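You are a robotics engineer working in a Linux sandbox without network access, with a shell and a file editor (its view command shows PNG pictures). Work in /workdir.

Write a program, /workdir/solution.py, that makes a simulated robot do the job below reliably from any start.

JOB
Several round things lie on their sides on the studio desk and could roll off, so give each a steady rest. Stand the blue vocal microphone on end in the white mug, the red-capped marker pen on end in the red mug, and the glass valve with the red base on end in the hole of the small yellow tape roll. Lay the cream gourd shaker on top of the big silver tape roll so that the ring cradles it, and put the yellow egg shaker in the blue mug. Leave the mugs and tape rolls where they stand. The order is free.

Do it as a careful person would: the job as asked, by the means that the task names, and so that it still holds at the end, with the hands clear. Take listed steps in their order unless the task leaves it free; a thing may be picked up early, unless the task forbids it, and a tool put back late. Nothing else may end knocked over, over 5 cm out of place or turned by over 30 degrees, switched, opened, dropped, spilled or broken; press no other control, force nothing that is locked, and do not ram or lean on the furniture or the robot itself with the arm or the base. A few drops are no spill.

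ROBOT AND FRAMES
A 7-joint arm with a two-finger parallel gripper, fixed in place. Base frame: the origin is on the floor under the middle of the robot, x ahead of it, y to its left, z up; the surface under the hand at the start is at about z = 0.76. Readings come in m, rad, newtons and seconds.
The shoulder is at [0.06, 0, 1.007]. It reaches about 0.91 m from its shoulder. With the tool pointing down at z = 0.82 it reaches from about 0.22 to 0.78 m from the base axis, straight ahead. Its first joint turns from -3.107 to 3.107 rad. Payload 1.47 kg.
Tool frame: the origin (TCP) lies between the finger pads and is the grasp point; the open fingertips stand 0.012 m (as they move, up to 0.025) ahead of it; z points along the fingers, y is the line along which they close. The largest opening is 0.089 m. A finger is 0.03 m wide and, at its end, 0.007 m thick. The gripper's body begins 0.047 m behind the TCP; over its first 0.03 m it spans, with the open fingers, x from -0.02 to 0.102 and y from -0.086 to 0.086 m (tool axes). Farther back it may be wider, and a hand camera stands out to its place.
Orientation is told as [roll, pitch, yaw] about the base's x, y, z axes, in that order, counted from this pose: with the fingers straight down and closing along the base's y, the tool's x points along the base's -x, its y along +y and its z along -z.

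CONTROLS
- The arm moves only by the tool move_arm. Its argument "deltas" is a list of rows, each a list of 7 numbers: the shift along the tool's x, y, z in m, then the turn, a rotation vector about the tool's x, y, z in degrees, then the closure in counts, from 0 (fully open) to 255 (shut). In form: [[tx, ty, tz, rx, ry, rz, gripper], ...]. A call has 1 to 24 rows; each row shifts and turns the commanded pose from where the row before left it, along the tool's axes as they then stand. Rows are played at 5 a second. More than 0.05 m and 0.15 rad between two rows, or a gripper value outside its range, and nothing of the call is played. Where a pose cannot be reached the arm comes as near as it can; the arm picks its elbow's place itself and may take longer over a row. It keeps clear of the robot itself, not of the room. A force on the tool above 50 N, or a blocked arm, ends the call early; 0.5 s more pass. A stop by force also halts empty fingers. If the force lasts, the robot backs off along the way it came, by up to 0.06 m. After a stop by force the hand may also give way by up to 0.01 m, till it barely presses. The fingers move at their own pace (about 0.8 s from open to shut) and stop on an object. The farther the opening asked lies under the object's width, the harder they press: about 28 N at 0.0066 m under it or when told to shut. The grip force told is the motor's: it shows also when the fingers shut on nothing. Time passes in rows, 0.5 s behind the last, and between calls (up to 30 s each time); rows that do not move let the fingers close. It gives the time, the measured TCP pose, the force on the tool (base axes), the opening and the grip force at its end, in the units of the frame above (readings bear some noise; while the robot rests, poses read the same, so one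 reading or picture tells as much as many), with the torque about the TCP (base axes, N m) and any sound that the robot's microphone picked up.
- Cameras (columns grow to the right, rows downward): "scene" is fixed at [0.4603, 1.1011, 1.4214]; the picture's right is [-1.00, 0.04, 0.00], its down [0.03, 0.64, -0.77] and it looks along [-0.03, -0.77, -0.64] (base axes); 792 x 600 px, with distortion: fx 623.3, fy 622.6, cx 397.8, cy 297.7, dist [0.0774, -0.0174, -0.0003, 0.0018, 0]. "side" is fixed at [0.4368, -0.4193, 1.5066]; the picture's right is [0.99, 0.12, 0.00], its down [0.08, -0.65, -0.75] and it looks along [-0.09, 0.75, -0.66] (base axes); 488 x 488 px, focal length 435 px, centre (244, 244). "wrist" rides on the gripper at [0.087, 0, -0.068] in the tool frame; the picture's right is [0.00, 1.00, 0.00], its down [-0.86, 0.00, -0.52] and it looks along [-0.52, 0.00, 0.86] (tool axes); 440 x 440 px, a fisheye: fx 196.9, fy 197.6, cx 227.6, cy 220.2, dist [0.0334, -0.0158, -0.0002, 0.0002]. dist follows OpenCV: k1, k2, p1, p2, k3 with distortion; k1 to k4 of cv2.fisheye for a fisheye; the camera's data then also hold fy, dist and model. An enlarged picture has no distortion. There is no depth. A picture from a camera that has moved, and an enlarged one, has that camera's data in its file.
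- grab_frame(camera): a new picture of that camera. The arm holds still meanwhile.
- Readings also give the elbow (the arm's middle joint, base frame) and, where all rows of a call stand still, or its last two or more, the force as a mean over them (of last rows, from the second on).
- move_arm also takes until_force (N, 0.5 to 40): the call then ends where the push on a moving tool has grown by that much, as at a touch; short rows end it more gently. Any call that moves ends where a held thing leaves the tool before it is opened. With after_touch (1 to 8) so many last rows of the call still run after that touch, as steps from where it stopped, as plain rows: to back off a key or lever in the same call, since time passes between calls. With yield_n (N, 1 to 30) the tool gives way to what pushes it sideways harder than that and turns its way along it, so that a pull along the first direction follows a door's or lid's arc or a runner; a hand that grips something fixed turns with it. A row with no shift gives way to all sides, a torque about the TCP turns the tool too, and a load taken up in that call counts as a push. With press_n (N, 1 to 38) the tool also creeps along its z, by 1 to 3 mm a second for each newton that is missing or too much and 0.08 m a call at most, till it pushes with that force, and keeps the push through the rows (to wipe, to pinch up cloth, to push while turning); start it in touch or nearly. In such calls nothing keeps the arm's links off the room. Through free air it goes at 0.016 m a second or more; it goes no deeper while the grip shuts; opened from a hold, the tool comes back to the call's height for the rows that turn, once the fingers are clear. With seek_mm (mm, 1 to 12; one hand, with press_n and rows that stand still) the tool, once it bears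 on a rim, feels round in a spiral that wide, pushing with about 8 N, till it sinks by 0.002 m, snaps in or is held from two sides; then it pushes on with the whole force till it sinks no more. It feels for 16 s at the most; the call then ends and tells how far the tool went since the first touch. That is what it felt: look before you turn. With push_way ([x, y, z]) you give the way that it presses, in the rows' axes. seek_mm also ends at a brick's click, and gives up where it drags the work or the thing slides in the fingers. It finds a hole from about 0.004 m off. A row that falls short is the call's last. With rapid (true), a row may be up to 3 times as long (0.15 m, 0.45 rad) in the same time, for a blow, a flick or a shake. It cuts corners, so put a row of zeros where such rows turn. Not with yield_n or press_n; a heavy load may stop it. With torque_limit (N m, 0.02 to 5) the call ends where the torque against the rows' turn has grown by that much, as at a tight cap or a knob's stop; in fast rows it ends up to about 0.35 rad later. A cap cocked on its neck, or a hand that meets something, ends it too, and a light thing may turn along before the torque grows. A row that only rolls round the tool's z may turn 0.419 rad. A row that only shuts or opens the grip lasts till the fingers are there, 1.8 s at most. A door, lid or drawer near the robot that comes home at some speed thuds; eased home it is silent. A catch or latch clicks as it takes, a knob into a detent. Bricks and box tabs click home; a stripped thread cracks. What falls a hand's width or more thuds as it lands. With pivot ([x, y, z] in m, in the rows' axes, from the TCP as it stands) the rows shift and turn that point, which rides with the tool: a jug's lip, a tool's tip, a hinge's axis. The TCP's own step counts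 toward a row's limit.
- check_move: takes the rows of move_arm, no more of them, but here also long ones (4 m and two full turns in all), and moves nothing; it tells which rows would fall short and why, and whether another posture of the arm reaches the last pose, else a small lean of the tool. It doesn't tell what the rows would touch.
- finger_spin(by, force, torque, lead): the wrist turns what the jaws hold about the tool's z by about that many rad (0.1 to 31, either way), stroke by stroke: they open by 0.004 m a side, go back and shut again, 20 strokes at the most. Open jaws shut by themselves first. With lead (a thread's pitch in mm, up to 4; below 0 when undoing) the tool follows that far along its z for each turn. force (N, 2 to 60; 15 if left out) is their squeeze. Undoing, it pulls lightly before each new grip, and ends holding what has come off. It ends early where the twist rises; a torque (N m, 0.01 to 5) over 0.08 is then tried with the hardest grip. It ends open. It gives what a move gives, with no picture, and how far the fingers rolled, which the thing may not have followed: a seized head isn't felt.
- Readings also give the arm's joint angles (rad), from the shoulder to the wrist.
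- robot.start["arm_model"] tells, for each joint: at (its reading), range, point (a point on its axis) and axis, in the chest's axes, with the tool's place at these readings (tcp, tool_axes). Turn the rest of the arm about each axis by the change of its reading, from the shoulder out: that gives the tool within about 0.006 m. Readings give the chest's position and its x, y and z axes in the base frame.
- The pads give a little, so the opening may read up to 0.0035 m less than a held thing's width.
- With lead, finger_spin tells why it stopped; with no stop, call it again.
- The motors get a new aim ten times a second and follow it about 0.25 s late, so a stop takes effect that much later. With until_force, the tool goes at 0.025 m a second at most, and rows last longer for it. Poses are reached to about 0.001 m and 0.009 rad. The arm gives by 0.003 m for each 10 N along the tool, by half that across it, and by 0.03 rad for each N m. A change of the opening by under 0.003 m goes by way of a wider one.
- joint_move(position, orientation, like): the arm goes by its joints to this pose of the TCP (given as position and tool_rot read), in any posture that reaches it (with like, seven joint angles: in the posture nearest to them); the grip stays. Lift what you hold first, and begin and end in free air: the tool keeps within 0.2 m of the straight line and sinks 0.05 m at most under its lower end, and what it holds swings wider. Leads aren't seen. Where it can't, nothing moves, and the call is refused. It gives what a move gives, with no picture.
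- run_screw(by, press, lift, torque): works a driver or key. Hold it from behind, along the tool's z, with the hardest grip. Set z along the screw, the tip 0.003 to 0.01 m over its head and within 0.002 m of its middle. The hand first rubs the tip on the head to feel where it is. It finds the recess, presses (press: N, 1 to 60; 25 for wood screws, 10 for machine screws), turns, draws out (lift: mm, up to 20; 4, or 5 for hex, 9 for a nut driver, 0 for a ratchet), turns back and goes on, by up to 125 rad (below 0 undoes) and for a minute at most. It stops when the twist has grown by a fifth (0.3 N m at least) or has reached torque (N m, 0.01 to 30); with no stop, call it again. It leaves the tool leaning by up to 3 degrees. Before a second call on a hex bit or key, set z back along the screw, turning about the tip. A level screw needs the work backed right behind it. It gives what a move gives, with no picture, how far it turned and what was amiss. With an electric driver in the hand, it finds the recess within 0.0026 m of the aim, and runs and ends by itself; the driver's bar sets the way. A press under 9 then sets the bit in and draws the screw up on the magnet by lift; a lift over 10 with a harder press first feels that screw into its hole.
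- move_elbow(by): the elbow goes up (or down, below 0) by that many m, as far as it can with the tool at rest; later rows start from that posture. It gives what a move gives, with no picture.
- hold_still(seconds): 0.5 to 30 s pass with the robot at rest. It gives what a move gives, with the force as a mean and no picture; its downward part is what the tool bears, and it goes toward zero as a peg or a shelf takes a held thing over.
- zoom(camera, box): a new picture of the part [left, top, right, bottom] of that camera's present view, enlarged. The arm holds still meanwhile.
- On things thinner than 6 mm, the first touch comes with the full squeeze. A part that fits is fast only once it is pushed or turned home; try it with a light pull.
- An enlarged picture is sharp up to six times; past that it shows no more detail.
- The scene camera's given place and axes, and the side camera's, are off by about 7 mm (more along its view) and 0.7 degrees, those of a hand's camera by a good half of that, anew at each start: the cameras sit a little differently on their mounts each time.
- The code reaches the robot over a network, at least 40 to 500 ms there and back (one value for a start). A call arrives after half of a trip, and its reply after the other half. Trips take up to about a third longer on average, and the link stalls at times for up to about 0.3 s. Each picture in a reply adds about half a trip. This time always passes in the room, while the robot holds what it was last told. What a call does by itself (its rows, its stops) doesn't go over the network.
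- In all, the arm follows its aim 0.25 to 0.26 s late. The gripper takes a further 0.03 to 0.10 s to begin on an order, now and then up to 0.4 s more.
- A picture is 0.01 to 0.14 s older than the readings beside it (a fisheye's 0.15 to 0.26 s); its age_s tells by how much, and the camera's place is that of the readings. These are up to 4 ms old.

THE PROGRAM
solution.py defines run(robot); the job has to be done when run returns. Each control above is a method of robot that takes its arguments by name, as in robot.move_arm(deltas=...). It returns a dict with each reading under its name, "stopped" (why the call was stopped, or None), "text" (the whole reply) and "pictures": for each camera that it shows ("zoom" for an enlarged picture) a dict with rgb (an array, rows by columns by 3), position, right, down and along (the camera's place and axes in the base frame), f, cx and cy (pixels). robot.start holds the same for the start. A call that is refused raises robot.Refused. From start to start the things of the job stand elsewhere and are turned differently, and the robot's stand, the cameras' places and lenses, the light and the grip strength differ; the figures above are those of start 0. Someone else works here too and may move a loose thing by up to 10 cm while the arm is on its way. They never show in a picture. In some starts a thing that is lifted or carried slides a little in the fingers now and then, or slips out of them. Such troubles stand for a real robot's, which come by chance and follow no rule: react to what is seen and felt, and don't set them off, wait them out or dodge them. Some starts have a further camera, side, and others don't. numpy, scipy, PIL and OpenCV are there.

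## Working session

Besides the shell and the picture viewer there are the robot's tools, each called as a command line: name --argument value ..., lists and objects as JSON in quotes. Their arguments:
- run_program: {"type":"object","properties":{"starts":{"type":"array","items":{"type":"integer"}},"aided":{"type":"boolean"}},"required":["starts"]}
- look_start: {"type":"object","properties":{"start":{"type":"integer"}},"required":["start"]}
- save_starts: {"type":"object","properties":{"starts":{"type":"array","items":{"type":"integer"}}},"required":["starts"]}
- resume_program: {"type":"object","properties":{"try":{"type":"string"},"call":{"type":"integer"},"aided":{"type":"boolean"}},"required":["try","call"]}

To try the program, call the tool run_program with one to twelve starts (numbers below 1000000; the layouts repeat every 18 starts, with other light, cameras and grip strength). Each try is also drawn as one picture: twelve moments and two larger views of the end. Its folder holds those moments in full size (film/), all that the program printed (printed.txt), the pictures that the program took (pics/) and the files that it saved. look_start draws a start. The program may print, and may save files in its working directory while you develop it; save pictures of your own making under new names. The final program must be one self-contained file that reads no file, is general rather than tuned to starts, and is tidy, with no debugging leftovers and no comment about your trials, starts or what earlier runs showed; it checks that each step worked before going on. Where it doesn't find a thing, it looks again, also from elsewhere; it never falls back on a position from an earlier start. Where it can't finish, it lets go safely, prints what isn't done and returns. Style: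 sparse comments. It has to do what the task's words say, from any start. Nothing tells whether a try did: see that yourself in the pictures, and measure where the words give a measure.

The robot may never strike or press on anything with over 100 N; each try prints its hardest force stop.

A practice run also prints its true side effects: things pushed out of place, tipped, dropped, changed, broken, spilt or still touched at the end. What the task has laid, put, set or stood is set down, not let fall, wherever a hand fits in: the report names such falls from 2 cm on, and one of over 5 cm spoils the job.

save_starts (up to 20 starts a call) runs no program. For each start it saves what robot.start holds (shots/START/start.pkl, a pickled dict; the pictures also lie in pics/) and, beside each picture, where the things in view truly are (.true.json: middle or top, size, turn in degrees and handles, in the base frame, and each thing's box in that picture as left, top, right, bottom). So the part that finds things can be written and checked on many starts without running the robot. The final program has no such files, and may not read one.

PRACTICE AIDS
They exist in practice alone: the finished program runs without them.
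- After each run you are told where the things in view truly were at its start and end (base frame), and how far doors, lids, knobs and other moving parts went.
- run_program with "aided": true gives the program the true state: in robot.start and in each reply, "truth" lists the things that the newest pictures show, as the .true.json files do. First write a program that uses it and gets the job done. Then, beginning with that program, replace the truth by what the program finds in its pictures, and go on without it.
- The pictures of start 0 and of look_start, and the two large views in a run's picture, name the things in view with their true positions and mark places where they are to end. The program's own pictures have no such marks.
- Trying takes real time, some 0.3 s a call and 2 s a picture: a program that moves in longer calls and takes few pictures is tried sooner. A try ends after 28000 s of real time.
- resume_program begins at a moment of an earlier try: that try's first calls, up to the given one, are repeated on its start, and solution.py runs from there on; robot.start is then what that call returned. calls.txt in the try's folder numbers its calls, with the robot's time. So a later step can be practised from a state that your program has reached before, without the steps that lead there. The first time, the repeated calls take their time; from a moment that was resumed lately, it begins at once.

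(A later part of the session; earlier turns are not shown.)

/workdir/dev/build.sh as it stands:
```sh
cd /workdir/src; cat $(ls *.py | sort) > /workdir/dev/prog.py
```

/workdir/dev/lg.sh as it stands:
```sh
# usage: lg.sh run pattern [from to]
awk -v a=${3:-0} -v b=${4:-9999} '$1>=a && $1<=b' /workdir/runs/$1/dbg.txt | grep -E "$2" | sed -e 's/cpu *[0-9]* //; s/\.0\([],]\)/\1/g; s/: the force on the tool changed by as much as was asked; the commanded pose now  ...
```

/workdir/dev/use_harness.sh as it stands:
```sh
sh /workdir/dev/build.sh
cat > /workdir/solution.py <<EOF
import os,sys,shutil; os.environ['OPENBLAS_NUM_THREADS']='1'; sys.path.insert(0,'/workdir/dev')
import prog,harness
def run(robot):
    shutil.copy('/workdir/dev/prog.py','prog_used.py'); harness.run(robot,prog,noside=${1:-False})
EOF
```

```bash
cd /workdir; cat src/f_plan.py; cat dev/harness.py
```

```text
# ---------------------------------------------------------------- planning

@dataclass
class Task:
    target: str
    grips: dict       # places along the thing to take it by, with their costs
    pitches: dict     # leans of the hand toward the thing's nearer end, in degrees, with their costs
    depth: float      # how far the fingers reach past its axis
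    contact: float    # the least length of contact with a pad
    floor: float      # the height of its middle when it rests in the target
    stands: bool


TASKS = {
    "egg": Task("blue mug", {-0.004: 0}, {0: 0, 15: 1, -15: 1, 30: 2, -30: 2}, 0.008, 0.02, 0.096, False),
    "gourd": Task("silver roll", {0.001: 0, -0.001: 0, 0.015: 0.6, -0.015: 0.6, 0.028: 1.5, -0.028: 1.5},
                  {0: 0, 10: 0.2, 20: 0.5, 30: 1, 40: 1.7, 50: 2.5, 60: 3.3}, 0.015, 0.022, 0.08, False),
    "pen": Task("red mug", {0.046: 0, 0.053: 0.5, -0.046: 2, -0.053: 2.5, 0.0: 5},
                {30: 0, 40: 0, 20: 0.3, 50: 0.6, 10: 1, 0: 2}, 0.007, 0.011, 0.075, True),
    "microphone": Task("white mug", {0.022: 0, 0.01: 0.5},
                       {30: 0, 20: 0.1, 40: 0.2, 10: 0.5, 0: 1, -10: 2, -20: 3, -30: 4}, 0.017, 0.022, 0.113, True),
    "valve": Task("yellow roll", {0.018: 0, 0.008: 0.5, 0.0: 2},
                  {40: 0, 30: 0.3, 50: 0.4, 20: 1, 10: 2, 0: 3, -20: 4}, 0.0135, 0.02, 0.048, True),
}
STANDOFF = 0.07
REGRASP_COST = 4


@dataclass
class Move:
    """A tool pose that is reached from `outer` and left toward `away` in straight lines."""
    cost: float
    p: np.ndarray
    R: np.ndarray
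    outer: np.ndarray
    away: np.ndarray
    q: np.ndarray       # the posture at `outer`
    width: float        # the opening of the empty fingers


def combinations(*choices):
    return [a.ravel() for a in np.meshgrid(*choices, indexing="ij")]


def carrying(held, axes, sides):
    """Tool axes that give the held thing these axes, and turn its upper side these ways."""
    return tool_axes(axes, sides) @ tool_axes(held.axis, np.asarray(held.side)).T


class Planner:
    def __init__(self, chain, room):
        self.chain, self.room = chain, room
        self.random = np.random.default_rng(0)

    def clearance(self, q, width, held=None, skip=(), low=False):
        """The least gap around arm, hand and held thing. With `low` the latter two may come down to the desk."""
        soft = finger_balls(width) if held is None else np.vstack([finger_balls(width), thing_balls(held)])
        centres, radii = self.chain.balls(q, np.vstack([HAND_BALLS, soft]))
        height = centres[..., 2] - DESK
        if low:
            height[:, -len(soft):] = 1
        return (np.minimum(self.room.distance(centres, skip), height) - radii).min(1)

    def moves(self, cost, p, R, outer, legs, skip):
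        """Keeps the poses that can be reached and left. `legs` lists (shift, opening, held thing) from each pose."""
        q, ok = self.chain.inverse(p, R)
        index = np.flatnonzero(ok)
        q, gap, ends = q[index], np.ones(len(index)), []
        cost = cost[index] + self.chain.strain(q)
        for shift, width, held in legs:
            if not len(index):
                return []
            end, ok = self.chain.inverse(p[index] + shift[index], R[index], q)
            for t in (0, 0.12, 0.3, 0.6, 1):
                gap = np.minimum(gap, self.clearance(q + t * (end - q), width, held, skip, low=True))
            cost = cost + 0.5 * self.chain.strain(end) + 2 * ramp(np.abs(end - q).max(1), 0.6, 1.2)
            ok &= gap > -0.004
            index, q, gap, cost, ends = index[ok], q[ok], gap[ok], cost[ok], [e[ok] for e in ends + [end]]
        cost = cost + np.interp(gap, [-0.004, 0.003, 0.012, 0.03], [9, 2.5, 0.5, 0])
        return [Move(cost[k], p[i], R[i], p[i] + outer[i], p[i] + legs[-1][0][i], ends[0][k], legs[-1][1])
                for k, i in enumerate(index)]

    def grasps(self, thing, place, pitch, flip):
        """Ways to take a thing that all hold it alike, best first."""
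        task, shape, u = TASKS[thing.name], thing.shape, thing.axis
        upright = abs(u[2]) > 0.6
        rolls = np.arange(0, 360, 20) if upright else np.array([0, 8, -8, 16, -16, 24, -24, 32, -32])
        roll, spare = combinations(np.radians(rolls), [0.024, 0.012])
        above = turn(roll[:, None] * u) @ tool_axes(u, UP + [1e-6, 0, 0])[:, 0]
        sin, cos = np.sin(pitch), np.cos(pitch)
        R = tool_axes(-cos * above - sin * u, flip * (cos * u - sin * above))
        grip, width = thing.point(place), 2 * shape.radius_at(place)
        opening = np.minimum(width + spare, WIDEST)
        dip = np.maximum(*(np.abs(R[:, 2, 1]) * (w / 2 + 0.007) + fingertip(w) - fingertip(width)
                           for w in (width, opening)))
        room_below = (grip[2] - DESK - 0.002 - dip) / np.maximum(above[:, 2], 0.3)
        depth = np.minimum(task.depth + (0 if task.stands else PAD_HALF * abs(sin)), room_below)
        x = np.linspace(-PAD_HALF, PAD_HALF, 31)
        behind = (depth[:, None] + sin * x - PAD_HALF * abs(sin)) / cos
        touch = (behind > 0.0015) & (behind < PAD_LENGTH)
        count = np.maximum(touch.sum(1), 1)
        p = (grip - (flip * dot(touch, x) / count)[:, None] * R[:, :, 0]
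             - (fingertip(width) - dot(touch, behind) / count)[:, None] * R[:, :, 2])
        if (thing_distance(HAND_BALLS[:, :3], thing.in_tool(p[0], R[0])) - HAND_BALLS[:, 3]).min() < 0.003:
            return []
        firm = ((count - 1) * 0.001 / cos >= task.contact) & (depth > 0.5 * task.depth)
        cost = 0.7 * (spare < 0.02) + 2 * (1 - depth / depth.max()) + (0 if upright else 2 * np.abs(roll))
        found = []
        for w in np.unique(opening[firm]):
            use = firm & (opening == w)
            back = -STANDOFF * R[use, :, 2]
            lift = 0.03 * UP + (0 if upright else 0.2) * level(back)
            legs = [(back, w, None), (lift, width, None)]
            found += [replace(move, width=w) for move in
                      self.moves(cost[use], p[use], R[use], back, legs, [thing.name])]
        return sorted(found, key=lambda move: move.cost)

    def placings(self, held, width):
        """Ways to bring a held thing to rest in its target."""
        task, shape = TASKS[held.name], held.shape
        target = self.room.things[task.target]
        yaws = np.radians(np.arange(0, 360, 12))
        held = top_up(held)
        if task.stands:
            yaw, lean = combinations(yaws, np.radians([0, 8, 16] if "mug" in task.target else [0]))
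            axes = unit(UP + np.tan(lean)[:, None] * heading(yaw))
            R = carrying(replace(held, side=UP), axes, heading(yaw))
            centres = target.centre + task.floor * UP + (task.floor - 0.052) * level(axes)
            cost = 8 * lean
            rise = (target.shape.top + 0.02 - task.floor - rest_foot(held)) * axes
        elif held.name == "gourd":
            yaw, roll = combinations(yaws, np.radians([0, 45, -45]))   # it has eight flat sides
            R = turn(roll[:, None] * heading(yaw)) @ carrying(held, heading(yaw), UP)
            centres, cost = target.centre + task.floor * UP, 2 * np.abs(roll)
            rise = np.tile(0.035 * UP, (len(R), 1))
        else:
            yaw, lean = combinations(yaws, np.radians([0, 5, -5, 10, -10, 14, -14, 18, -18, 22, -22, 26, -26,
                                                       30, -30, 35, -35]))
            R = tool_axes(np.tan(lean)[:, None] * heading(yaw) - UP, heading(yaw))
            centres, cost = target.centre + (task.floor + 0.012 * np.abs(lean))[:, None] * UP, 5 * np.abs(lean)
            rise = np.tile(0.05 * UP, (len(R), 1))
        p = centres - R @ held.centre
        opening = min(WIDEST, width + 0.005 if held.name == "egg" else 2 * shape.radius + 0.02)
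        skip = [held.name] + ([task.target] if held.name == "egg" else [])
        away = rise if held.name == "egg" else -STANDOFF * R[:, :, 2]
        return self.moves(cost, p, R, rise, [(rise, width, None), (away, opening, None)], skip)

    def layings(self, held, width):
        """Ways to lay a held thing on a free part of the desk, with its top toward the robot."""
        xy = grid(MAP_LOW, MAP_HIGH, 0.03).reshape(-1, 2)
        xy = xy[np.abs(norm(xy - SHOULDER[:2]) - 0.54) < 0.13]
        k, swing = combinations(range(len(xy)), np.radians([0, 30, -30, 55, -55]))
        centres, axes = held.shape.lying(xy[k], np.arctan2(-xy[k, 1], SHOULDER[0] - xy[k, 0]) + swing)
        points = centres[:, None] + np.linspace(held.shape.foot, held.shape.top, 7)[:, None] * axes[:, None]
        gap = np.minimum(self.room.distance(points, [held.name]),
                         self.room.look_up(self.room.inland, points) - 0.03).min(1) - held.shape.radius
        cost = np.abs(swing) + 3 * ramp(gap, 0.05, 0.01) + 5 * ramp(norm(xy[k] - SHOULDER[:2]), 0.55, 0.75)
        if self.room.lamp is not None:   # its light washes the colours out
            cost += ramp(norm(level(centres - self.room.lamp[0] - self.room.lamp[1] @ LAMP_SPOT)), 0.16, 0.1)
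        use = np.argsort(np.where(gap > 0.01, cost, np.inf))[:min(200, np.sum(gap > 0.01))]
        if not len(use):
            return []
        R = carrying(held, axes[use], UP)
        rise = np.tile(0.05 * UP, (len(use), 1))
        legs = [(rise, width, None), (-STANDOFF * R[:, :, 2], min(WIDEST, width + 0.02), None)]
        return self.moves(cost[use], centres[use] - R @ held.centre, R, rise, legs, [held.name])

    def lookouts(self, point, distance, width, name=None):
        """Poses from which the wrist camera sees a point from above: their costs, postures and tool axes."""
        outward = np.arctan2(point[1], point[0] - SHOULDER[0])
        yaw, sight, lean, side = combinations(np.radians(np.arange(-150, 151, 30)), np.radians([0, 22]),
                                              np.radians([0, 15, 30, 45]), np.radians([0, 50, -50]))
        ray = unit(np.tan(lean)[:, None] * heading(outward + side) - UP)
        R = tool_axes(ray, heading(outward + yaw)) @ turn(sight[:, None] * [0, 1, 0])
        q, ok = self.chain.inverse(point - distance * ray - R @ CAMERA, R)
        ok &= (self.clearance(q, width) > 0.035) & ((lean > 0) | (side == 0))
        ok[ok] = [not self.room.hides(point - distance * way, point[None], name)[0] for way in ray[ok]]
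        return (3 * lean + self.chain.strain(q))[ok], q[ok], R[ok]

    def plans(self, thing, regrasp, limit):
        """Grasps that lead on, best first: the cost of all, the grasp, and whether it serves for the target."""
        task, found = TASKS[thing.name], []
        sequels = [(self.placings, 0)] + [(self.layings, REGRASP_COST)] * regrasp
        for base, place, pitch, flip in sorted(
                (a + b, place, np.radians(pitch if place >= 0 else -pitch), flip)
                for place, a in task.grips.items() for pitch, b in task.pitches.items() for flip in (1, -1)):
            bound = min([limit] + [plan[0] + 0.3 for plan in found])
            if base > bound:
                break
            group = self.grasps(thing, place, pitch, flip)[:3]
            for destinations, extra in sequels:
                if group and base + extra + group[0].cost < bound:
                    ends = destinations(thing.in_tool(group[0].p, group[0].R), 2 * thing.shape.radius_at(place))
                    for grasp in group if ends else []:
                        # The grip never comes out just as planned, so more than one end should be open.
                        costs = sorted(end.cost + travel(grasp.q, end.q) for end in ends)
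                        onward = np.mean((costs + [costs[0] + 6] * 2)[:3])
                        found.append((base + grasp.cost + extra + onward, grasp, not extra))
        return sorted((plan for plan in found if plan[0] < limit), key=lambda plan: plan[0])

    def escape(self, q, gaps):
        """Small steps that lead from a posture out into the open."""
        steps = [q]
        while len(steps) < 9 and gaps(steps[-1][None])[0] < 0.045:
            shifts = unit(self.random.normal(0, 1, (150, 7)) * [0.6, 0.6, 0.1, 1, 1, 1, 0.5])
            tries = np.clip(steps[-1] + 0.08 * shifts, self.chain.low, self.chain.high)
            steps.append(tries[np.argmax(gaps(tries) + gaps((tries + steps[-1]) / 2))])
        return steps

    def route(self, start, goal, width, held=None):
        """Postures that lead from one posture to another clear of everything, or None."""
        def gaps(q):
            return self.clearance(q, width, held, [held.name] if held else [])

        ends = np.array([start, goal])
        end_gaps = gaps(ends)

        def passable(a, b):
            q = np.linspace(a, b, int(np.abs(b - a).max() / 0.03) + 3)
            tcp = self.chain.forward(q)[0]
            need = np.minimum(0.025, (end_gaps - 0.003 + 0.035 * norm(q[:, None] - ends)).min(1))
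            return (segment_distance(tcp, tcp[0], tcp[-1] + 1e-6).max() < 0.12
                    and tcp[:, 2].min() > min(tcp[0, 2], tcp[-1, 2]) - 0.03 and np.all(gaps(q) > need))

        if passable(start, goal):
            return [goal]
        for scatter in (0.04, 0.1, 0.18):
            way_out, way_in = self.escape(start, gaps), self.escape(goal, gaps)
            between = np.linspace(way_out[-1], way_in[-1], 5)[self.random.integers(5, size=90)]
            p, R = self.chain.forward(between)[:2]
            p += self.random.normal(0, scatter, p.shape) * [1, 1, 0]
            p[:, 2] += self.random.uniform(0, 0.05 + 1.6 * scatter, len(p))
            q, ok = self.chain.inverse(p, R, between)
            nodes = np.vstack([ends, *way_out[1:], *way_in[1:], q[ok & (gaps(q) > 0.03)]])
            tcp = self.chain.forward(nodes)[0]
            lengths = travel(nodes[:, None], nodes) + norm(tcp[:, None] - tcp) + 0.05
            checked = set()
            for _ in range(300):
                reach, before = dijkstra(lengths, indices=1, return_predecessors=True)
                if np.isinf(reach[0]):
                    break
                path = [0]
                while path[-1] != 1:
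                    path.append(before[path[-1]])
                for a, b in zip(path, path[1:]):
                    if (a, b) not in checked and not passable(nodes[a], nodes[b]):
                        lengths[a, b] = lengths[b, a] = np.inf
                        break
                    checked.add((a, b))
                else:
                    return list(nodes[path[1:]])
        return None


def top_up(held):
    """The held thing with its axis toward the end that will be on top: the pen may stand on either."""
    return replace(held, axis=-held.axis) if held.name == "pen" and held.centre @ held.axis > 0 else held


def rest_foot(thing):
    """How far its lowest point lies along the axis; the valve's pins stand out from its outline."""
    return -0.048 if thing.name == "valve" else thing.shape.foot


def travel(a, b):
    return 0.15 * norm((a - b) * [1.5, 1.5, 1, 1, 1, 1, 0.7])


"""Development wrapper: logs each step of the job against the truth (when aided) to dbg.txt."""
import sys,time,traceback,json,pickle,resource
sys.path.insert(0,'/workdir/dev')
import numpy as np
from guard import Guard,Overdue
from truth import convert
NAMES={'gourd':'gourd shaker','egg':'egg shaker','pen':'marker pen','microphone':'vocal microphone','valve':'amplifier valve','silver roll':'duct tape','yellow roll':'insulating tape'}
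def instrument(P,robot,out):
    t0=time.time(); c0=time.process_time(); known={}
    def say(*a):
        print(f"{len(robot.log)-1:3d} {next(x[2]['clock'] for x in reversed(robot.log) if isinstance(x[2],dict) and 'clock' in x[2]):6.1f}s cpu{time.process_time()-c0:4.0f}",*a,file=out,flush=True)
    def r(v,k=1000,d=1): return np.round(np.asarray(v,float)*k,d).tolist()
    def tru(name,near):
        T=None
        for n,k,rep in reversed(robot.log[-6:]):
            if isinstance(rep,dict) and rep.get('truth'):
                c=[t for t in rep['truth'] if t['name']==NAMES.get(name,'mug')]
                if c:
                    t=min(c,key=lambda t:np.linalg.norm(np.array(t['centre'])-near))
                    if name in NAMES or np.linalg.norm(np.array(t['centre'])-near)<0.16: return t
    def err(th):
        t=tru(th.name,th.centre)
        if not t: return 'notruth'
        c=np.array(t['centre'],float)
        if 'mug' in th.name: c=c-0.019*P.heading(np.radians(t['yaw']))
        mid=th.centre+(th.shape.top/2*P.UP if th.shape.hollow else 0)
        s=f"err{r(mid-c,1000,0)}"
        if not th.shape.hollow:
            off=0 if th.name in('gourd','pen') else -90
            s+=f" yaw {np.degrees(np.arctan2(th.axis[1],th.axis[0])):.0f}/{(t['yaw']+off+180)%360-180:.0f} elev {np.degrees(np.arcsin(th.axis[2])):.0f}/tilt{t.get('tilt')} z{t['foot_top_z']}"
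        return s
    def wrap(cls,name,after,before=None):
        f=getattr(cls,name)
        def g(self,*a,**k):
            b=before(self,*a,**k) if before else None
            try: res=f(self,*a,**k)
            except P.Trouble as e:
                if not getattr(e,'said',0): say(name,'TROUBLE',e); e.said=1
                raise
            except ValueError as e:
                if not getattr(e,'said',0): say(name,'BUG',e); traceback.print_exc(file=out); e.said=1
                raise
            after(self,res,b,*a,**k); return res
        setattr(cls,name,g)
    dv=P.Eyes.develop
    def develop(s,camera,data):
        pic=dv(s,camera,data); key=camera if len(robot.log)==1 else next(iter(robot.log[-1][2]['pictures']))
        pic.meta=(len(robot.log)-1,key,camera,s.arm.p,s.arm.R,s.arm.width,s.arm.q); return pic
    P.Eyes.develop=develop
    def case(kind,s,name,pics,res,args=None,th=None):
        tup=lambda t:t and (t.name,t.centre,t.axis,t.score,t.side)
        th=th or s.room.things.get(name)
        robot.cases.append(dict(kind=kind,name=name,call=len(robot.log)-1,pics=[p.meta for p in pics],res=res,args=args,thing=tup(th),truth=th and tru(name,th.centre),
            errors={c:e.copy() for c,e in s.eyes.errors.items()},things=[tup(t) for t in s.room.things.values()],held=tup(s.held),done=set(s.done),lost=set(s.lost),handles=dict(s.room.handles),lamp=s.room.lamp))
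    def a_find(s,res,b,name,pics,*a):
        case('find',s,name,pics,res,a); th=s.room.things.get(name); say('find',name,f'n{len(pics)}',res,th and f'{th.score:.2f} at {r(th.centre[:2],1000,0)} {err(th)}')
    wrap(P.Scout,'find',a_find)
    def a_gauge(s,res,b,pics,*a):
        h=s.held; th=h.in_room(s.arm.p,s.arm.R); case('gauge',s,h.name,pics,h is not b,(b.centre,b.axis,b.side),th)
        say('gauge',h.name,f'{h.score:.2f}' if h is not b else 'KEPT',[round(P.match(th,[p]),2) for p in pics],'moved',r(h.centre-b.centre),f'{np.degrees(P.angle_between(h.axis,b.axis)):.1f}deg',err(th),f'w{s.arm.width*1000:.1f}')
    wrap(P.Scout,'gauge',a_gauge,lambda s,*a:s.held)
    bp=P.best_poses; last={}
    def best_poses(*a):
        last['f']=bp(*a); return last['f']
    P.best_poses=best_poses
    def a_rest(s,res,b,name,pics,least):
        f=last['f'][0] if last['f'] else None; case('rest',s,name,pics,res,None,f)
        say('at_rest',name,f'n{len(pics)}',res,name in s.done,f and f"{f.score:.2f} off{r(f.centre-s.room.things[P.TASKS[name].target].centre,1000,0)} {err(f)}")
    wrap(P.Scout,'spot_in_target',a_rest)
    def a_choose(s,res,b,name,*a):
        m,final=res; h=s.room.things[name].in_tool(m.p,m.R)
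        say('choose',name,'final' if final else 'LAY',f"cost{m.cost:.1f} tilt{np.degrees(P.angle_between(m.R[:,2],-P.UP)):.0f} pitch{np.degrees(np.arcsin(-h.axis[2])):.0f} s{-h.centre@h.axis*1000:.0f} w{m.width*1000:.0f}",r(m.q,1,1))
    wrap(P.Job,'approach',a_choose)
    for n in ('stow','review'): wrap(P.Job,n,lambda *a:None)
    wrap(P.Scout,'examine',lambda s,res,b,name,pt:say('examine',name,r(pt,1000,0),res,res and f'{s.room.things[name].score:.2f} '+err(s.room.things[name])))
    wrap(P.Job,'pick_up',lambda s,res,b,*a,**k:say('picked',s.held.name,f'w{s.arm.width*1000:.1f}',r(s.held.centre)))
    wrap(P.Job,'carry',lambda s,e,b,d:say('carry',d.__name__,f'cost{e.cost:.1f} tilt{np.degrees(P.angle_between(e.R[:,2],-P.UP)):.0f} to go {r(e.outer-s.arm.p,1000,0)} w{s.arm.width*1000:.1f}',r(e.q,1,1)))
    wrap(P.Job,'lower',lambda s,res,b,*a:say('lower short',r(res),robot.last['force'],robot.last['stopped']))
    wrap(P.Job,'let_go',lambda s,res,b,*a:say('let go'))
    wrap(P.Job,'recover',lambda s,res,b,*a:say('recovered'))
    wrap(P.Job,'set_down_here',lambda s,res,b,*a:say('set down here'))
    wrap(P.Job,'check_grip',lambda s,res,b,*a,**k:s.held is b or say('SAGGED',err(s.held.in_room(s.arm.p,s.arm.R))),lambda s,*a,**k:s.held)
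    wrap(P.Job,'hemmed_in',lambda s,res,b,n:res and say('postponed',n))
    wrap(P.Arm,'feel_in',lambda s,res,b,*a:say('feel_in',robot.last['text'][-260:].replace('\n',' ')))
    wrap(P.Scout,'seek_out',lambda s,res,b,*a:say('sought',a,res))
    wrap(P.Scout,'travel',lambda s,res,b,*a:res or say('no route'))
    wrap(P.Scout,'survey',lambda s,res,b:say('survey',{c:r(e) for c,e in s.eyes.errors.items()},'lamp',s.room.lamp and r(s.room.lamp[0][:2],1000,0),'\n    '+'; '.join(f'{n} {t.score:.2f}' for n,t in s.room.things.items()),'handles',[(round(np.degrees(np.arctan2(h[1],h[0]))),(tru(n,s.room.things[n].centre) or {}).get('yaw')) for n,h in s.room.handles.items()]))
    def a_order(s,res,b,control,**k):
        if res: say('  stopped:',res[:200],robot.last.get('force'))
    wrap(P.Arm,'order',a_order)
    return say
def run(robot,P,seconds=6000,calls=600,noside=False):
    if noside:
        robot.start['pictures'].pop('side',None)
    robot=Guard(robot,seconds,calls); robot.cases=[]; out=open('dbg.txt','w'); t=time.time()
    say=instrument(P,robot,out)
    try: P.run(robot)
    except BaseException as e:
        print('CRASH',repr(e)[:200]); traceback.print_exc(file=out)
    finally:
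        say('end'); robot.save(); pickle.dump(robot.cases,open('cases.pkl','wb')); out.close(); print(f'wall {time.time()-t:.0f}s cpu {time.process_time():.0f}s calls {robot._n} rss {resource.getrusage(0).ru_maxrss//1024}MB')
```

```bash
cd /workdir; sh dev/use_harness.sh; cat solution.py
```

```text
import os,sys,shutil; os.environ['OPENBLAS_NUM_THREADS']='1'; sys.path.insert(0,'/workdir/dev')
import prog,harness
def run(robot):
    shutil.copy('/workdir/dev/prog.py','prog_used.py'); harness.run(robot,prog,noside=False)
```

run_program --starts '[32,6,16,12,19,21,29,36,41,50]' --aided true

```text
start 32: the program ran to its end; ended at 348 s after 187 calls; force stops 0; side effects: none; picture: runs/018_start32/film.png
truly, at the start (base frame, m): gourd shaker middle [0.607, 0.192, 0.795], turned 94.0 degrees; duct tape middle [0.45, 0.103, 0.784], turned -161.0 degrees; egg shaker middle [0.344, 0.568, 0.781], turned 5.0 degrees; mug middle [0.489, 0.682, 0.807], turned 20.0 degrees; marker pen middle [0.412, 0.52, 0.769], turned 58.0 degrees; mug middle [0.329, 0.298, 0.807], turned 122.0 degrees; vocal microphone middle [0.557, 0.529, 0.784], turned -58.0 degrees; mug middle [0.753, 0.383, 0.807], turned 118.0 degrees; amplifier valve middle [0.409, 0.388, 0.775], turned 130.0 degrees; insulating tape middle [0.554, 0.337, 0.769], turned 26.0 degrees; right gooseneck lamp switch middle [0.668, -0.081, 0.789], turned to 38.0 degrees (shut 0.0, open 38.0)
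truly, at the end (base frame, m): gourd shaker middle [0.448, 0.099, 0.842], turned 84.0 degrees; duct tape middle [0.45, 0.103, 0.784], turned -161.0 degrees; egg shaker middle [0.475, 0.673, 0.788], turned -18.0 degrees; mug middle [0.489, 0.682, 0.807], turned 20.0 degrees; marker pen middle [0.34, 0.283, 0.834], turned -56.0 degrees; mug middle [0.329, 0.298, 0.807], turned 122.0 degrees; vocal microphone middle [0.761, 0.366, 0.872], turned 66.0 degrees; mug middle [0.753, 0.383, 0.807], turned 118.0 degrees; amplifier valve middle [0.554, 0.337, 0.807], turned 30.0 degrees; insulating tape middle [0.554, 0.337, 0.769], turned 26.0 degrees
truly, parts that move: right gooseneck lamp switch turns from 0 (shut) to 38 (open) degrees: 38 at the start, 38 to 38 on the way, 38 at the end; desk writing board slides from 0 (shut) to 320 (open) mm: 0 at the start, 0 to 0 on the way, 0 at the end; keyboard c six key turns from 0 (shut) to 2 (open) degrees: -0 at the start, -0 to -0 on the way, -0 at the end; keyboard b five key turns from 0 (shut) to 2 (open) degrees: -0 at the start, -0 to -0 on the way, -0 at the end; keyboard a five key turns from 0 (shut) to 2 (open) degrees: -0 at the start, -0 to -0 on the way, -0 at the end; keyboard a sharp five key turns from 0 (shut) to 2 (open) degrees: -0 at the start, -0 to -0 on the way, -0 at the end; transport remote save button slides from 0 (shut) to 4 (open) mm: -0 at the start, -0 to -0 on the way, -0 at the end; transport remote record button slides from 0 (shut) to 4 (open) mm: -0 at the start, -0 to -0 on the way, -0 at the end
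REFUSED joint_move it found no way there; nothing moved
All five things are at rest.
wall 927s cpu 119s calls 187 rss 219MB

start 6: the program ran to its end; ended at 348 s after 206 calls; force stops 0; side effects: none; picture: runs/018_start6/film.png
truly, at the start (base frame, m): gourd shaker middle [0.783, 0.087, 0.795], turned -135.0 degrees; duct tape middle [0.409, 0.192, 0.784], turned -46.0 degrees; egg shaker middle [0.217, 0.351, 0.781], turned -87.0 degrees; mug middle [0.55, 0.655, 0.807], turned 92.0 degrees; marker pen middle [0.404, 0.55, 0.769], turned 123.0 degrees; mug middle [0.295, 0.295, 0.807], turned -135.0 degrees; vocal microphone middle [0.583, 0.527, 0.784], turned -45.0 degrees; mug middle [0.745, 0.281, 0.807], turned 113.0 degrees; amplifier valve middle [0.244, 0.426, 0.775], turned -140.0 degrees; insulating tape middle [0.573, 0.337, 0.769], turned 0.0 degrees
truly, at the end (base frame, m): gourd shaker middle [0.408, 0.192, 0.843], turned -108.0 degrees; duct tape middle [0.409, 0.193, 0.784], turned -46.0 degrees; egg shaker middle [0.553, 0.638, 0.788], turned 176.0 degrees; mug middle [0.55, 0.653, 0.807], turned 94.0 degrees; marker pen middle [0.311, 0.306, 0.834], turned -180.0 degrees; mug middle [0.295, 0.295, 0.807], turned -135.0 degrees; vocal microphone middle [0.749, 0.267, 0.872], turned 57.0 degrees; mug middle [0.745, 0.281, 0.807], turned 113.0 degrees; amplifier valve middle [0.572, 0.338, 0.807], turned 49.0 degrees; insulating tape middle [0.573, 0.337, 0.769], turned 0.0 degrees
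truly, parts that move: right gooseneck lamp switch turns from 0 (shut) to 38 (open) degrees: 38 at the start, 38 to 38 on the way, 38 at the end; desk writing board slides from 0 (shut) to 320 (open) mm: 0 at the start, 0 to 0 on the way, 0 at the end; keyboard c six key turns from 0 (shut) to 2 (open) degrees: -0 at the start, -0 to -0 on the way, -0 at the end; keyboard b five key turns from 0 (shut) to 2 (open) degrees: -0 at the start, -0 to -0 on the way, -0 at the end; keyboard a five key turns from 0 (shut) to 2 (open) degrees: -0 at the start, -0 to -0 on the way, -0 at the end; keyboard a sharp five key turns from 0 (shut) to 2 (open) degrees: -0 at the start, -0 to -0 on the way, -0 at the end; transport remote save button slides from 0 (shut) to 4 (open) mm: -0 at the start, -0 to -0 on the way, -0 at the end; transport remote record button slides from 0 (shut) to 4 (open) mm: -0 at the start, -0 to -0 on the way, -0 at the end
REFUSED joint_move it found no way there; nothing moved
All five things are at rest.
wall 914s cpu 127s calls 206 rss 218MB

start 16: the program ran to its end; ended at 365 s after 221 calls; force stops 0; side effects: none; picture: runs/018_start16/film.png
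truly, at the start (base frame, m): gourd shaker middle [0.807, 0.054, 0.795], turned -76.0 degrees; duct tape middle [0.424, 0.112, 0.784], turned -72.0 degrees; egg shaker middle [0.135, 0.383, 0.781], turned -14.0 degrees; mug middle [0.465, 0.692, 0.807], turned 45.0 degrees; marker pen middle [0.364, 0.593, 0.769], turned -119.0 degrees; mug middle [0.327, 0.263, 0.807], turned 34.0 degrees; vocal microphone middle [0.496, 0.583, 0.784], turned 128.0 degrees; mug middle [0.68, 0.259, 0.807], turned -69.0 degrees; amplifier valve middle [0.339, 0.432, 0.775], turned 80.0 degrees; insulating tape middle [0.615, 0.371, 0.769], turned -51.0 degrees; right gooseneck lamp switch middle [0.668, -0.081, 0.789], turned to 38.0 degrees (shut 0.0, open 38.0)
truly, at the end (base frame, m): gourd shaker middle [0.424, 0.111, 0.843], turned -144.0 degrees; duct tape middle [0.424, 0.112, 0.784], turned -72.0 degrees; egg shaker middle [0.444, 0.677, 0.788], turned -27.0 degrees; mug middle [0.464, 0.692, 0.807], turned 45.0 degrees; marker pen middle [0.309, 0.25, 0.834], turned -56.0 degrees; mug middle [0.327, 0.263, 0.807], turned 34.0 degrees; vocal microphone middle [0.671, 0.279, 0.872], turned 25.0 degrees; mug middle [0.68, 0.259, 0.807], turned -69.0 degrees; amplifier valve middle [0.615, 0.369, 0.807], turned 41.0 degrees; insulating tape middle [0.615, 0.37, 0.769], turned -51.0 degrees
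truly, parts that move: right gooseneck lamp switch turns from 0 (shut) to 38 (open) degrees: 38 at the start, 38 to 38 on the way, 38 at the end; desk writing board slides from 0 (shut) to 320 (open) mm: 0 at the start, 0 to 0 on the way, 0 at the end; keyboard c six key turns from 0 (shut) to 2 (open) degrees: -0 at the start, -0 to -0 on the way, -0 at the end; keyboard b five key turns from 0 (shut) to 2 (open) degrees: -0 at the start, -0 to -0 on the way, -0 at the end; keyboard a five key turns from 0 (shut) to 2 (open) degrees: -0 at the start, -0 to -0 on the way, -0 at the end; keyboard a sharp five key turns from 0 (shut) to 2 (open) degrees: -0 at the start, -0 to -0 on the way, -0 at the end; transport remote save button slides from 0 (shut) to 4 (open) mm: -0 at the start, -0 to -0 on the way, -0 at the end; transport remote record button slides from 0 (shut) to 4 (open) mm: -0 at the start, -0 to -0 on the way, -0 at the end
Trouble: the egg slipped out
All five things are at rest.
wall 970s cpu 126s calls 221 rss 221MB

start 12: the program ran to its end; ended at 383 s after 201 calls; force stops 0; side effects: none; picture: runs/018_start12/film.png
truly, at the start (base frame, m): gourd shaker middle [0.677, 0.158, 0.795], turned 51.0 degrees; duct tape middle [0.412, 0.158, 0.784], turned -98.0 degrees; egg shaker middle [0.078, 0.465, 0.781], turned 170.0 degrees; mug middle [0.49, 0.667, 0.807], turned 45.0 degrees; marker pen middle [0.256, 0.563, 0.769], turned -69.0 degrees; mug middle [0.27, 0.228, 0.807], turned -125.0 degrees; vocal microphone middle [0.525, 0.476, 0.784], turned -131.0 degrees; mug middle [0.716, 0.377, 0.807], turned -75.0 degrees; amplifier valve middle [0.406, 0.397, 0.775], turned 152.0 degrees; insulating tape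 middle [0.534, 0.315, 0.769], turned -135.0 degrees; right gooseneck lamp switch middle [0.597, -0.01, 0.789], turned to 38.0 degrees (shut 0.0, open 38.0)
truly, at the end (base frame, m): gourd shaker middle [0.406, 0.16, 0.841], turned -3.0 degrees; duct tape middle [0.412, 0.158, 0.784], turned -98.0 degrees; egg shaker middle [0.476, 0.659, 0.788], turned 146.0 degrees; mug middle [0.488, 0.666, 0.807], turned 44.0 degrees; marker pen middle [0.279, 0.243, 0.834], turned -81.0 degrees; mug middle [0.27, 0.228, 0.807], turned -125.0 degrees; vocal microphone middle [0.708, 0.396, 0.872], turned 64.0 degrees; mug middle [0.716, 0.377, 0.807], turned -75.0 degrees; amplifier valve middle [0.535, 0.315, 0.807], turned 35.0 degrees; insulating tape middle [0.534, 0.315, 0.769], turned -135.0 degrees
truly, parts that move: right gooseneck lamp switch turns from 0 (shut) to 38 (open) degrees: 38 at the start, 38 to 38 on the way, 38 at the end; transport remote save button slides from 0 (shut) to 4 (open) mm: -0 at the start, -0 to -0 on the way, -0 at the end; transport remote tempo knob turns from 0 (shut) to 270 (open) degrees: 180 at the start, 180 to 180 on the way, 180 at the end; transport remote record button slides from 0 (shut) to 4 (open) mm: -0 at the start, -0 to -0 on the way, -0 at the end; desk writing board slides from 0 (shut) to 320 (open) mm: 0 at the start, 0 to 0 on the way, 0 at the end; keyboard c six key turns from 0 (shut) to 2 (open) degrees: -0 at the start, -0 to -0 on the way, -0 at the end; transport remote play button slides from 0 (shut) to 4 (open) mm: -0 at the start, -0 to -0 on the way, -0 at the end; transport remote stop button slides from 0 (shut) to 4 (open) mm: -0 at the start, -0 to -0 on the way, -0 at the end
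All five things are at rest.
wall 918s cpu 118s calls 201 rss 220MB

start 19: the program ran to its end; ended at 385 s after 196 calls; force stops 0; side effects: none; picture: runs/018_start19/film.png
truly, at the start (base frame, m): gourd shaker middle [0.829, 0.068, 0.795], turned 115.0 degrees; duct tape middle [0.515, 0.04, 0.784], turned 134.0 degrees; egg shaker middle [0.307, 0.34, 0.781], turned -97.0 degrees; mug middle [0.549, 0.608, 0.807], turned 45.0 degrees; marker pen middle [0.322, 0.463, 0.769], turned -21.0 degrees; mug middle [0.364, 0.19, 0.807], turned 21.0 degrees; vocal microphone middle [0.573, 0.421, 0.784], turned -128.0 degrees; mug middle [0.765, 0.305, 0.807], turned 20.0 degrees; amplifier valve middle [0.423, 0.321, 0.775], turned 126.0 degrees; insulating tape middle [0.593, 0.256, 0.769], turned -135.0 degrees
truly, at the end (base frame, m): gourd shaker middle [0.515, 0.041, 0.843], turned -84.0 degrees; duct tape middle [0.515, 0.04, 0.784], turned 134.0 degrees; egg shaker middle [0.531, 0.588, 0.788], turned -141.0 degrees; mug middle [0.546, 0.604, 0.807], turned 40.0 degrees; marker pen middle [0.346, 0.181, 0.834], turned -104.0 degrees; mug middle [0.364, 0.19, 0.807], turned 21.0 degrees; vocal microphone middle [0.743, 0.303, 0.872], turned 54.0 degrees; mug middle [0.765, 0.305, 0.807], turned 20.0 degrees; amplifier valve middle [0.592, 0.254, 0.807], turned 30.0 degrees; insulating tape middle [0.592, 0.255, 0.769], turned -135.0 degrees
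truly, parts that move: right gooseneck lamp switch turns from 0 (shut) to 38 (open) degrees: 38 at the start, 38 to 38 on the way, 38 at the end; transport remote save button slides from 0 (shut) to 4 (open) mm: -0 at the start, -0 to -0 on the way, -0 at the end; keyboard c six key turns from 0 (shut) to 2 (open) degrees: -0 at the start, -0 to -0 on the way, -0 at the end; transport remote record button slides from 0 (shut) to 4 (open) mm: -0 at the start, -0 to -0 on the way, -0 at the end; keyboard b five key turns from 0 (shut) to 2 (open) degrees: -0 at the start, -0 to -0 on the way, -0 at the end; transport remote play button slides from 0 (shut) to 4 (open) mm: -0 at the start, -0 to -0 on the way, -0 at the end; transport remote tempo knob turns from 0 (shut) to 270 (open) degrees: 180 at the start, 180 to 180 on the way, 180 at the end; transport remote stop button slides from 0 (shut) to 4 (open) mm: -0 at the start, -0 to -0 on the way, -0 at the end
All five things are at rest.
wall 961s cpu 137s calls 196 rss 218MB

start 21: the program ran to its end; ended at 529 s after 282 calls; force stops 0; side effects: none; picture: runs/018_start21/film.png
truly, at the start (base frame, m): gourd shaker middle [0.781, 0.052, 0.795], turned -49.0 degrees; duct tape middle [0.427, 0.079, 0.784], turned 14.0 degrees; egg shaker middle [0.196, 0.316, 0.781], turned -39.0 degrees; mug middle [0.478, 0.592, 0.807], turned -49.0 degrees; marker pen middle [0.414, 0.516, 0.769], turned 106.0 degrees; mug middle [0.326, 0.173, 0.807], turned 46.0 degrees; vocal microphone middle [0.616, 0.458, 0.784], turned -25.0 degrees; mug middle [0.742, 0.24, 0.807], turned 42.0 degrees; amplifier valve middle [0.39, 0.361, 0.775], turned 86.0 degrees; insulating tape middle [0.573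, 0.275, 0.769], turned -135.0 degrees
truly, at the end (base frame, m): gourd shaker middle [0.425, 0.079, 0.843], turned -95.0 degrees; duct tape middle [0.427, 0.079, 0.784], turned 14.0 degrees; egg shaker middle [0.467, 0.608, 0.788], turned -31.0 degrees; mug middle [0.477, 0.593, 0.807], turned -47.0 degrees; marker pen middle [0.314, 0.159, 0.834], turned -112.0 degrees; mug middle [0.326, 0.173, 0.807], turned 46.0 degrees; vocal microphone middle [0.728, 0.233, 0.872], turned -27.0 degrees; mug middle [0.742, 0.24, 0.807], turned 42.0 degrees; amplifier valve middle [0.574, 0.276, 0.807], turned 66.0 degrees; insulating tape middle [0.573, 0.275, 0.769], turned -135.0 degrees
truly, parts that move: keyboard c six key turns from 0 (shut) to 2 (open) degrees: -0 at the start, -0 to -0 on the way, -0 at the end; transport remote save button slides from 0 (shut) to 4 (open) mm: -0 at the start, -0 to -0 on the way, -0 at the end; keyboard b five key turns from 0 (shut) to 2 (open) degrees: -0 at the start, -0 to -0 on the way, -0 at the end; transport remote record button slides from 0 (shut) to 4 (open) mm: -0 at the start, -0 to -0 on the way, -0 at the end; keyboard a sharp five key turns from 0 (shut) to 2 (open) degrees: -0 at the start, -0 to -0 on the way, -0 at the end; transport remote tempo knob turns from 0 (shut) to 270 (open) degrees: 180 at the start, 180 to 180 on the way, 180 at the end; transport remote play button slides from 0 (shut) to 4 (open) mm: -0 at the start, -0 to -0 on the way, -0 at the end; transport remote stop button slides from 0 (shut) to 4 (open) mm: -0 at the start, -0 to -0 on the way, -0 at the end
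Trouble: the held thing left the tool; the commanded pose is now the measured one
Trouble: the held thing left the tool; the commanded pose is now the measured one
Trouble: the held thing left the tool; the commanded pose is now the measured one
All five things are at rest.
wall 1187s cpu 173s calls 282 rss 216MB

start 29: the program ran to its end; ended at 416 s after 228 calls; force stops 0; side effects: none; picture: runs/018_start29/film.png
truly, at the start (base frame, m): gourd shaker middle [0.774, 0.053, 0.795], turned -176.0 degrees; duct tape middle [0.474, 0.03, 0.784], turned 16.0 degrees; egg shaker middle [0.157, 0.46, 0.781], turned -148.0 degrees; mug middle [0.492, 0.665, 0.807], turned 45.0 degrees; marker pen middle [0.37, 0.648, 0.769], turned -135.0 degrees; mug middle [0.339, 0.253, 0.807], turned -12.0 degrees; vocal microphone middle [0.496, 0.518, 0.784], turned -62.0 degrees; mug middle [0.703, 0.38, 0.807], turned 167.0 degrees; amplifier valve middle [0.247, 0.367, 0.775], turned 139.0 degrees; insulating tape middle [0.525, 0.367, 0.769], turned 44.0 degrees
truly, at the end (base frame, m): gourd shaker middle [0.774, 0.053, 0.795], turned -176.0 degrees; duct tape middle [0.474, 0.03, 0.784], turned 16.0 degrees; egg shaker middle [0.477, 0.657, 0.788], turned 145.0 degrees; mug middle [0.488, 0.663, 0.807], turned 45.0 degrees; marker pen middle [0.319, 0.254, 0.834], turned -55.0 degrees; mug middle [0.339, 0.253, 0.807], turned -12.0 degrees; vocal microphone middle [0.716, 0.374, 0.872], turned 66.0 degrees; mug middle [0.703, 0.38, 0.807], turned 167.0 degrees; amplifier valve middle [0.525, 0.367, 0.807], turned 48.0 degrees; insulating tape middle [0.525, 0.367, 0.769], turned 43.0 degrees
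truly, parts that move: right gooseneck lamp switch turns from 0 (shut) to 38 (open) degrees: 38 at the start, 38 to 38 on the way, 38 at the end; keyboard c six key turns from 0 (shut) to 2 (open) degrees: -0 at the start, -0 to -0 on the way, -0 at the end; keyboard b five key turns from 0 (shut) to 2 (open) degrees: -0 at the start, -0 to -0 on the way, -0 at the end; transport remote save button slides from 0 (shut) to 4 (open) mm: -0 at the start, -0 to -0 on the way, -0 at the end; keyboard a five key turns from 0 (shut) to 2 (open) degrees: -0 at the start, -0 to -0 on the way, -0 at the end; keyboard a sharp five key turns from 0 (shut) to 2 (open) degrees: -0 at the start, -0 to -0 on the way, -0 at the end; transport remote record button slides from 0 (shut) to 4 (open) mm: -0 at the start, -0 to -0 on the way, -0 at the end; transport remote tempo knob turns from 0 (shut) to 270 (open) degrees: 180 at the start, 180 to 180 on the way, 180 at the end
Trouble: the arm was blocked (hand on something outside); the commanded pose is now the measured one
Trouble: the arm was blocked; the commanded pose is now the measured one
Trouble: the arm was blocked (hand on something outside); the commanded pose is now the measured one
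Trouble: the arm was blocked (hand on something outside); the commanded pose is now the measured one
Trouble: the arm was blocked; the commanded pose is now the measured one
Trouble: the arm was blocked; the commanded pose is now the measured one
Trouble: the arm was blocked; the commanded pose is now the measured one
Trouble: the arm was blocked; the commanded pose is now the measured one
Not done: the gourd is not at rest with the silver roll
wall 993s cpu 179s calls 228 rss 201MB

start 36: the program ran to its end; ended at 367 s after 191 calls; force stops 0; side effects: none; picture: runs/018_start36/film.png
truly, at the start (base frame, m): gourd shaker middle [0.591, 0.084, 0.795], turned 128.0 degrees; duct tape middle [0.469, 0.249, 0.784], turned 99.0 degrees; egg shaker middle [0.171, 0.395, 0.781], turned -160.0 degrees; mug middle [0.523, 0.704, 0.807], turned 45.0 degrees; marker pen middle [0.428, 0.603, 0.769], turned 135.0 degrees; mug middle [0.264, 0.35, 0.807], turned 45.0 degrees; vocal microphone middle [0.549, 0.54, 0.784], turned -35.0 degrees; mug middle [0.773, 0.392, 0.807], turned -83.0 degrees; amplifier valve middle [0.342, 0.53, 0.775], turned 99.0 degrees; insulating tape middle [0.551, 0.369, 0.769], turned -34.0 degrees
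truly, at the end (base frame, m): gourd shaker middle [0.471, 0.248, 0.842], turned 144.0 degrees; duct tape middle [0.469, 0.249, 0.784], turned 99.0 degrees; egg shaker middle [0.514, 0.694, 0.792], turned 137.0 degrees; mug middle [0.523, 0.702, 0.807], turned 45.0 degrees; marker pen middle [0.253, 0.335, 0.834], turned -160.0 degrees; mug middle [0.264, 0.35, 0.807], turned 45.0 degrees; vocal microphone middle [0.765, 0.41, 0.872], turned 74.0 degrees; mug middle [0.773, 0.392, 0.807], turned -83.0 degrees; amplifier valve middle [0.551, 0.37, 0.807], turned 46.0 degrees; insulating tape middle [0.551, 0.369, 0.769], turned -34.0 degrees
truly, parts that move: right gooseneck lamp switch turns from 0 (shut) to 38 (open) degrees: 38 at the start, 38 to 38 on the way, 38 at the end; desk writing board slides from 0 (shut) to 320 (open) mm: 0 at the start, 0 to 0 on the way, 0 at the end; keyboard c six key turns from 0 (shut) to 2 (open) degrees: -0 at the start, -0 to -0 on the way, -0 at the end; transport remote save button slides from 0 (shut) to 4 (open) mm: -0 at the start, -0 to -0 on the way, -0 at the end; keyboard b five key turns from 0 (shut) to 2 (open) degrees: -0 at the start, -0 to -0 on the way, -0 at the end; transport remote record button slides from 0 (shut) to 4 (open) mm: -0 at the start, -0 to -0 on the way, -0 at the end; transport remote tempo knob turns from 0 (shut) to 270 (open) degrees: 180 at the start, 180 to 180 on the way, 180 at the end; transport remote play button slides from 0 (shut) to 4 (open) mm: -0 at the start, -0 to -0 on the way, -0 at the end
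All five things are at rest.
wall 976s cpu 133s calls 191 rss 219MB

start 41: the program ran to its end; ended at 505 s after 207 calls; force stops 0; side effects: none; picture: runs/018_start41/film.png
truly, at the start (base frame, m): gourd shaker middle [0.648, -0.502, 0.795], turned -107.0 degrees; duct tape middle [0.463, -0.317, 0.784], turned 39.0 degrees; egg shaker middle [0.358, 0.125, 0.781], turned -111.0 degrees; mug middle [0.818, -0.022, 0.807], turned 0.0 degrees; marker pen middle [0.58, 0.043, 0.769], turned 144.0 degrees; mug middle [0.373, -0.146, 0.807], turned 24.0 degrees; vocal microphone middle [0.719, -0.159, 0.784], turned 121.0 degrees; mug middle [0.78, -0.38, 0.807], turned -90.0 degrees; amplifier valve middle [0.501, -0.105, 0.775], turned 161.0 degrees; insulating tape middle [0.6, -0.302, 0.769], turned 180.0 degrees
truly, at the end (base frame, m): gourd shaker middle [0.462, -0.321, 0.843], turned 169.0 degrees; duct tape middle [0.463, -0.317, 0.784], turned 39.0 degrees; egg shaker middle [0.8, -0.02, 0.788], turned -89.0 degrees; mug middle [0.818, -0.023, 0.807], turned 0.0 degrees; marker pen middle [0.357, -0.153, 0.834], turned -118.0 degrees; mug middle [0.373, -0.146, 0.807], turned 24.0 degrees; vocal microphone middle [0.776, -0.365, 0.872], turned 114.0 degrees; mug middle [0.78, -0.38, 0.807], turned -90.0 degrees; amplifier valve middle [0.601, -0.303, 0.807], turned -5.0 degrees; insulating tape middle [0.6, -0.302, 0.769], turned 180.0 degrees
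truly, parts that move: right gooseneck lamp switch turns from 0 (shut) to 38 (open) degrees: 38 at the start, 38 to 38 on the way, 38 at the end; transport remote save button slides from 0 (shut) to 4 (open) mm: -0 at the start, -0 to -0 on the way, -0 at the end; transport remote record button slides from 0 (shut) to 4 (open) mm: -0 at the start, -0 to -0 on the way, -0 at the end; transport remote tempo knob turns from 0 (shut) to 270 (open) degrees: 180 at the start, 180 to 180 on the way, 180 at the end; desk writing board slides from 0 (shut) to 320 (open) mm: 0 at the start, 0 to 0 on the way, 0 at the end; transport remote play button slides from 0 (shut) to 4 (open) mm: -0 at the start, -0 to -0 on the way, -0 at the end; keyboard c six key turns from 0 (shut) to 2 (open) degrees: -0 at the start, -0 to -0 on the way, -0 at the end; keyboard b five key turns from 0 (shut) to 2 (open) degrees: -0 at the start, -0 to -0 on the way, -0 at the end
Trouble: no way to take the valve
All five things are at rest.
wall 1180s cpu 224s calls 207 rss 220MB

start 50: the program ran to its end; ended at 334 s after 177 calls; force stops 0; side effects: none; picture: runs/018_start50/film.png
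truly, at the start (base frame, m): gourd shaker middle [0.607, 0.192, 0.795], turned 94.0 degrees; duct tape middle [0.45, 0.103, 0.784], turned -160.0 degrees; egg shaker middle [0.344, 0.568, 0.781], turned 5.0 degrees; mug middle [0.489, 0.682, 0.807], turned 20.0 degrees; marker pen middle [0.412, 0.52, 0.769], turned 58.0 degrees; mug middle [0.328, 0.298, 0.807], turned 122.0 degrees; vocal microphone middle [0.557, 0.529, 0.784], turned -58.0 degrees; mug middle [0.753, 0.383, 0.807], turned 118.0 degrees; amplifier valve middle [0.409, 0.388, 0.775], turned 130.0 degrees; insulating tape middle [0.554, 0.337, 0.769], turned 26.0 degrees
truly, at the end (base frame, m): gourd shaker middle [0.448, 0.099, 0.842], turned 85.0 degrees; duct tape middle [0.45, 0.103, 0.784], turned -160.0 degrees; egg shaker middle [0.467, 0.677, 0.789], turned -33.0 degrees; mug middle [0.486, 0.679, 0.807], turned 21.0 degrees; marker pen middle [0.336, 0.285, 0.834], turned -51.0 degrees; mug middle [0.328, 0.298, 0.807], turned 122.0 degrees; vocal microphone middle [0.759, 0.368, 0.872], turned 66.0 degrees; mug middle [0.753, 0.383, 0.807], turned 118.0 degrees; amplifier valve middle [0.553, 0.338, 0.807], turned 42.0 degrees; insulating tape middle [0.554, 0.337, 0.769], turned 26.0 degrees
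truly, parts that move: keyboard c six key turns from 0 (shut) to 2 (open) degrees: -0 at the start, -0 to -0 on the way, -0 at the end; keyboard b five key turns from 0 (shut) to 2 (open) degrees: -0 at the start, -0 to -0 on the way, -0 at the end; keyboard a five key turns from 0 (shut) to 2 (open) degrees: -0 at the start, -0 to -0 on the way, -0 at the end; keyboard a sharp five key turns from 0 (shut) to 2 (open) degrees: -0 at the start, -0 to -0 on the way, -0 at the end; transport remote save button slides from 0 (shut) to 4 (open) mm: -0 at the start, -0 to -0 on the way, -0 at the end; transport remote record button slides from 0 (shut) to 4 (open) mm: -0 at the start, -0 to -0 on the way, -0 at the end; transport remote tempo knob turns from 0 (shut) to 270 (open) degrees: 180 at the start, 180 to 180 on the way, 180 at the end; transport remote play button slides from 0 (shut) to 4 (open) mm: -0 at the start, -0 to -0 on the way, -0 at the end
REFUSED joint_move it found no way there; nothing moved
All five things are at rest.
wall 836s cpu 106s calls 177 rss 217MB
```

```bash
cd /workdir; sh dev/lg.sh 018_start29 'TROUBLE|BUG|stopped|choose|survey|no route|recovered' | head -50
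```

```text
 16   50.1s survey {'scene': [0.3,0.7,-9.5,-0.1,-0,4],'wrist': [1.3,-2.1,-3.5,4.1,6.8,-1.4],'side': [-0,1.1,3.4,-4.7,-0.7,5.4]} lamp [630,-60] 
 18   63.1s choose egg final cost0.0 tilt0 pitch0 s-4 w68 [1.4,0.1,0,2.2,-0,0.8,-0.8]
 35   89.2s   stopped: stopped in row 18 [1.2,0.7,0.4]
 35   89.2s lower short -3.2 [1.2,0.7,0.4] stopped in row 18
 47  110.7s travel TROUBLE the arm was blocked (hand on something outside); the commanded pose is now the measured one
 51  116.0s recovered
 53  128.7s travel TROUBLE the arm was blocked; the commanded pose is now the measured one
 57  133.3s recovered
 59  150.6s choose pen final cost0.0 tilt20 pitch20 s46 w42 [1.2,0.5,-0,1.8,-0.3,0.5,0.6]
 76  176.9s   stopped: stopped in row 14 [0.2,0.3,-0.2]
 76  176.9s lower short -0.1 [0.2,0.3,-0.2] stopped in row 14
 89  201.0s choose microphone final cost0.0 tilt17 pitch20 s26 w56 [0.9,0.5,-0,1.8,-0.2,0.6,0.6]
106  229.9s   stopped: stopped in row 14 [0.1,-0.1,-1.6]
106  229.9s lower short 0.5 [0.1,-0.1,-1.6] stopped in row 14
118  248.1s choose valve final cost0.0 tilt30 pitch30 s23 w55 [1,0.5,-0,1.6,0.1,1.5,0.2]
123  254.2s choose valve final cost0.0 tilt30 pitch30 s23 w55 [1,0.6,-0,1.6,0.1,1.5,0.1]
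142  279.2s   stopped: stopped in row 13 [0.2,-0.5,0.1]
142  279.2s lower short 0.1 [0.2,-0.5,0.1] stopped in row 13
164  308.8s travel TROUBLE the arm was blocked (hand on something outside); the commanded pose is now the measured one
168  313.5s recovered
170  325.3s travel TROUBLE the arm was blocked (hand on something outside); the commanded pose is now the measured one
174  330.6s recovered
186  349.6s travel TROUBLE the arm was blocked; the commanded pose is now the measured one
190  354.1s recovered
192  364.6s travel TROUBLE the arm was blocked; the commanded pose is now the measured one
196  369.2s recovered
208  388.4s travel TROUBLE the arm was blocked; the commanded pose is now the measured one
212  392.9s recovered
214  404.2s travel TROUBLE the arm was blocked; the commanded pose is now the measured one
218  408.7s recovered
```

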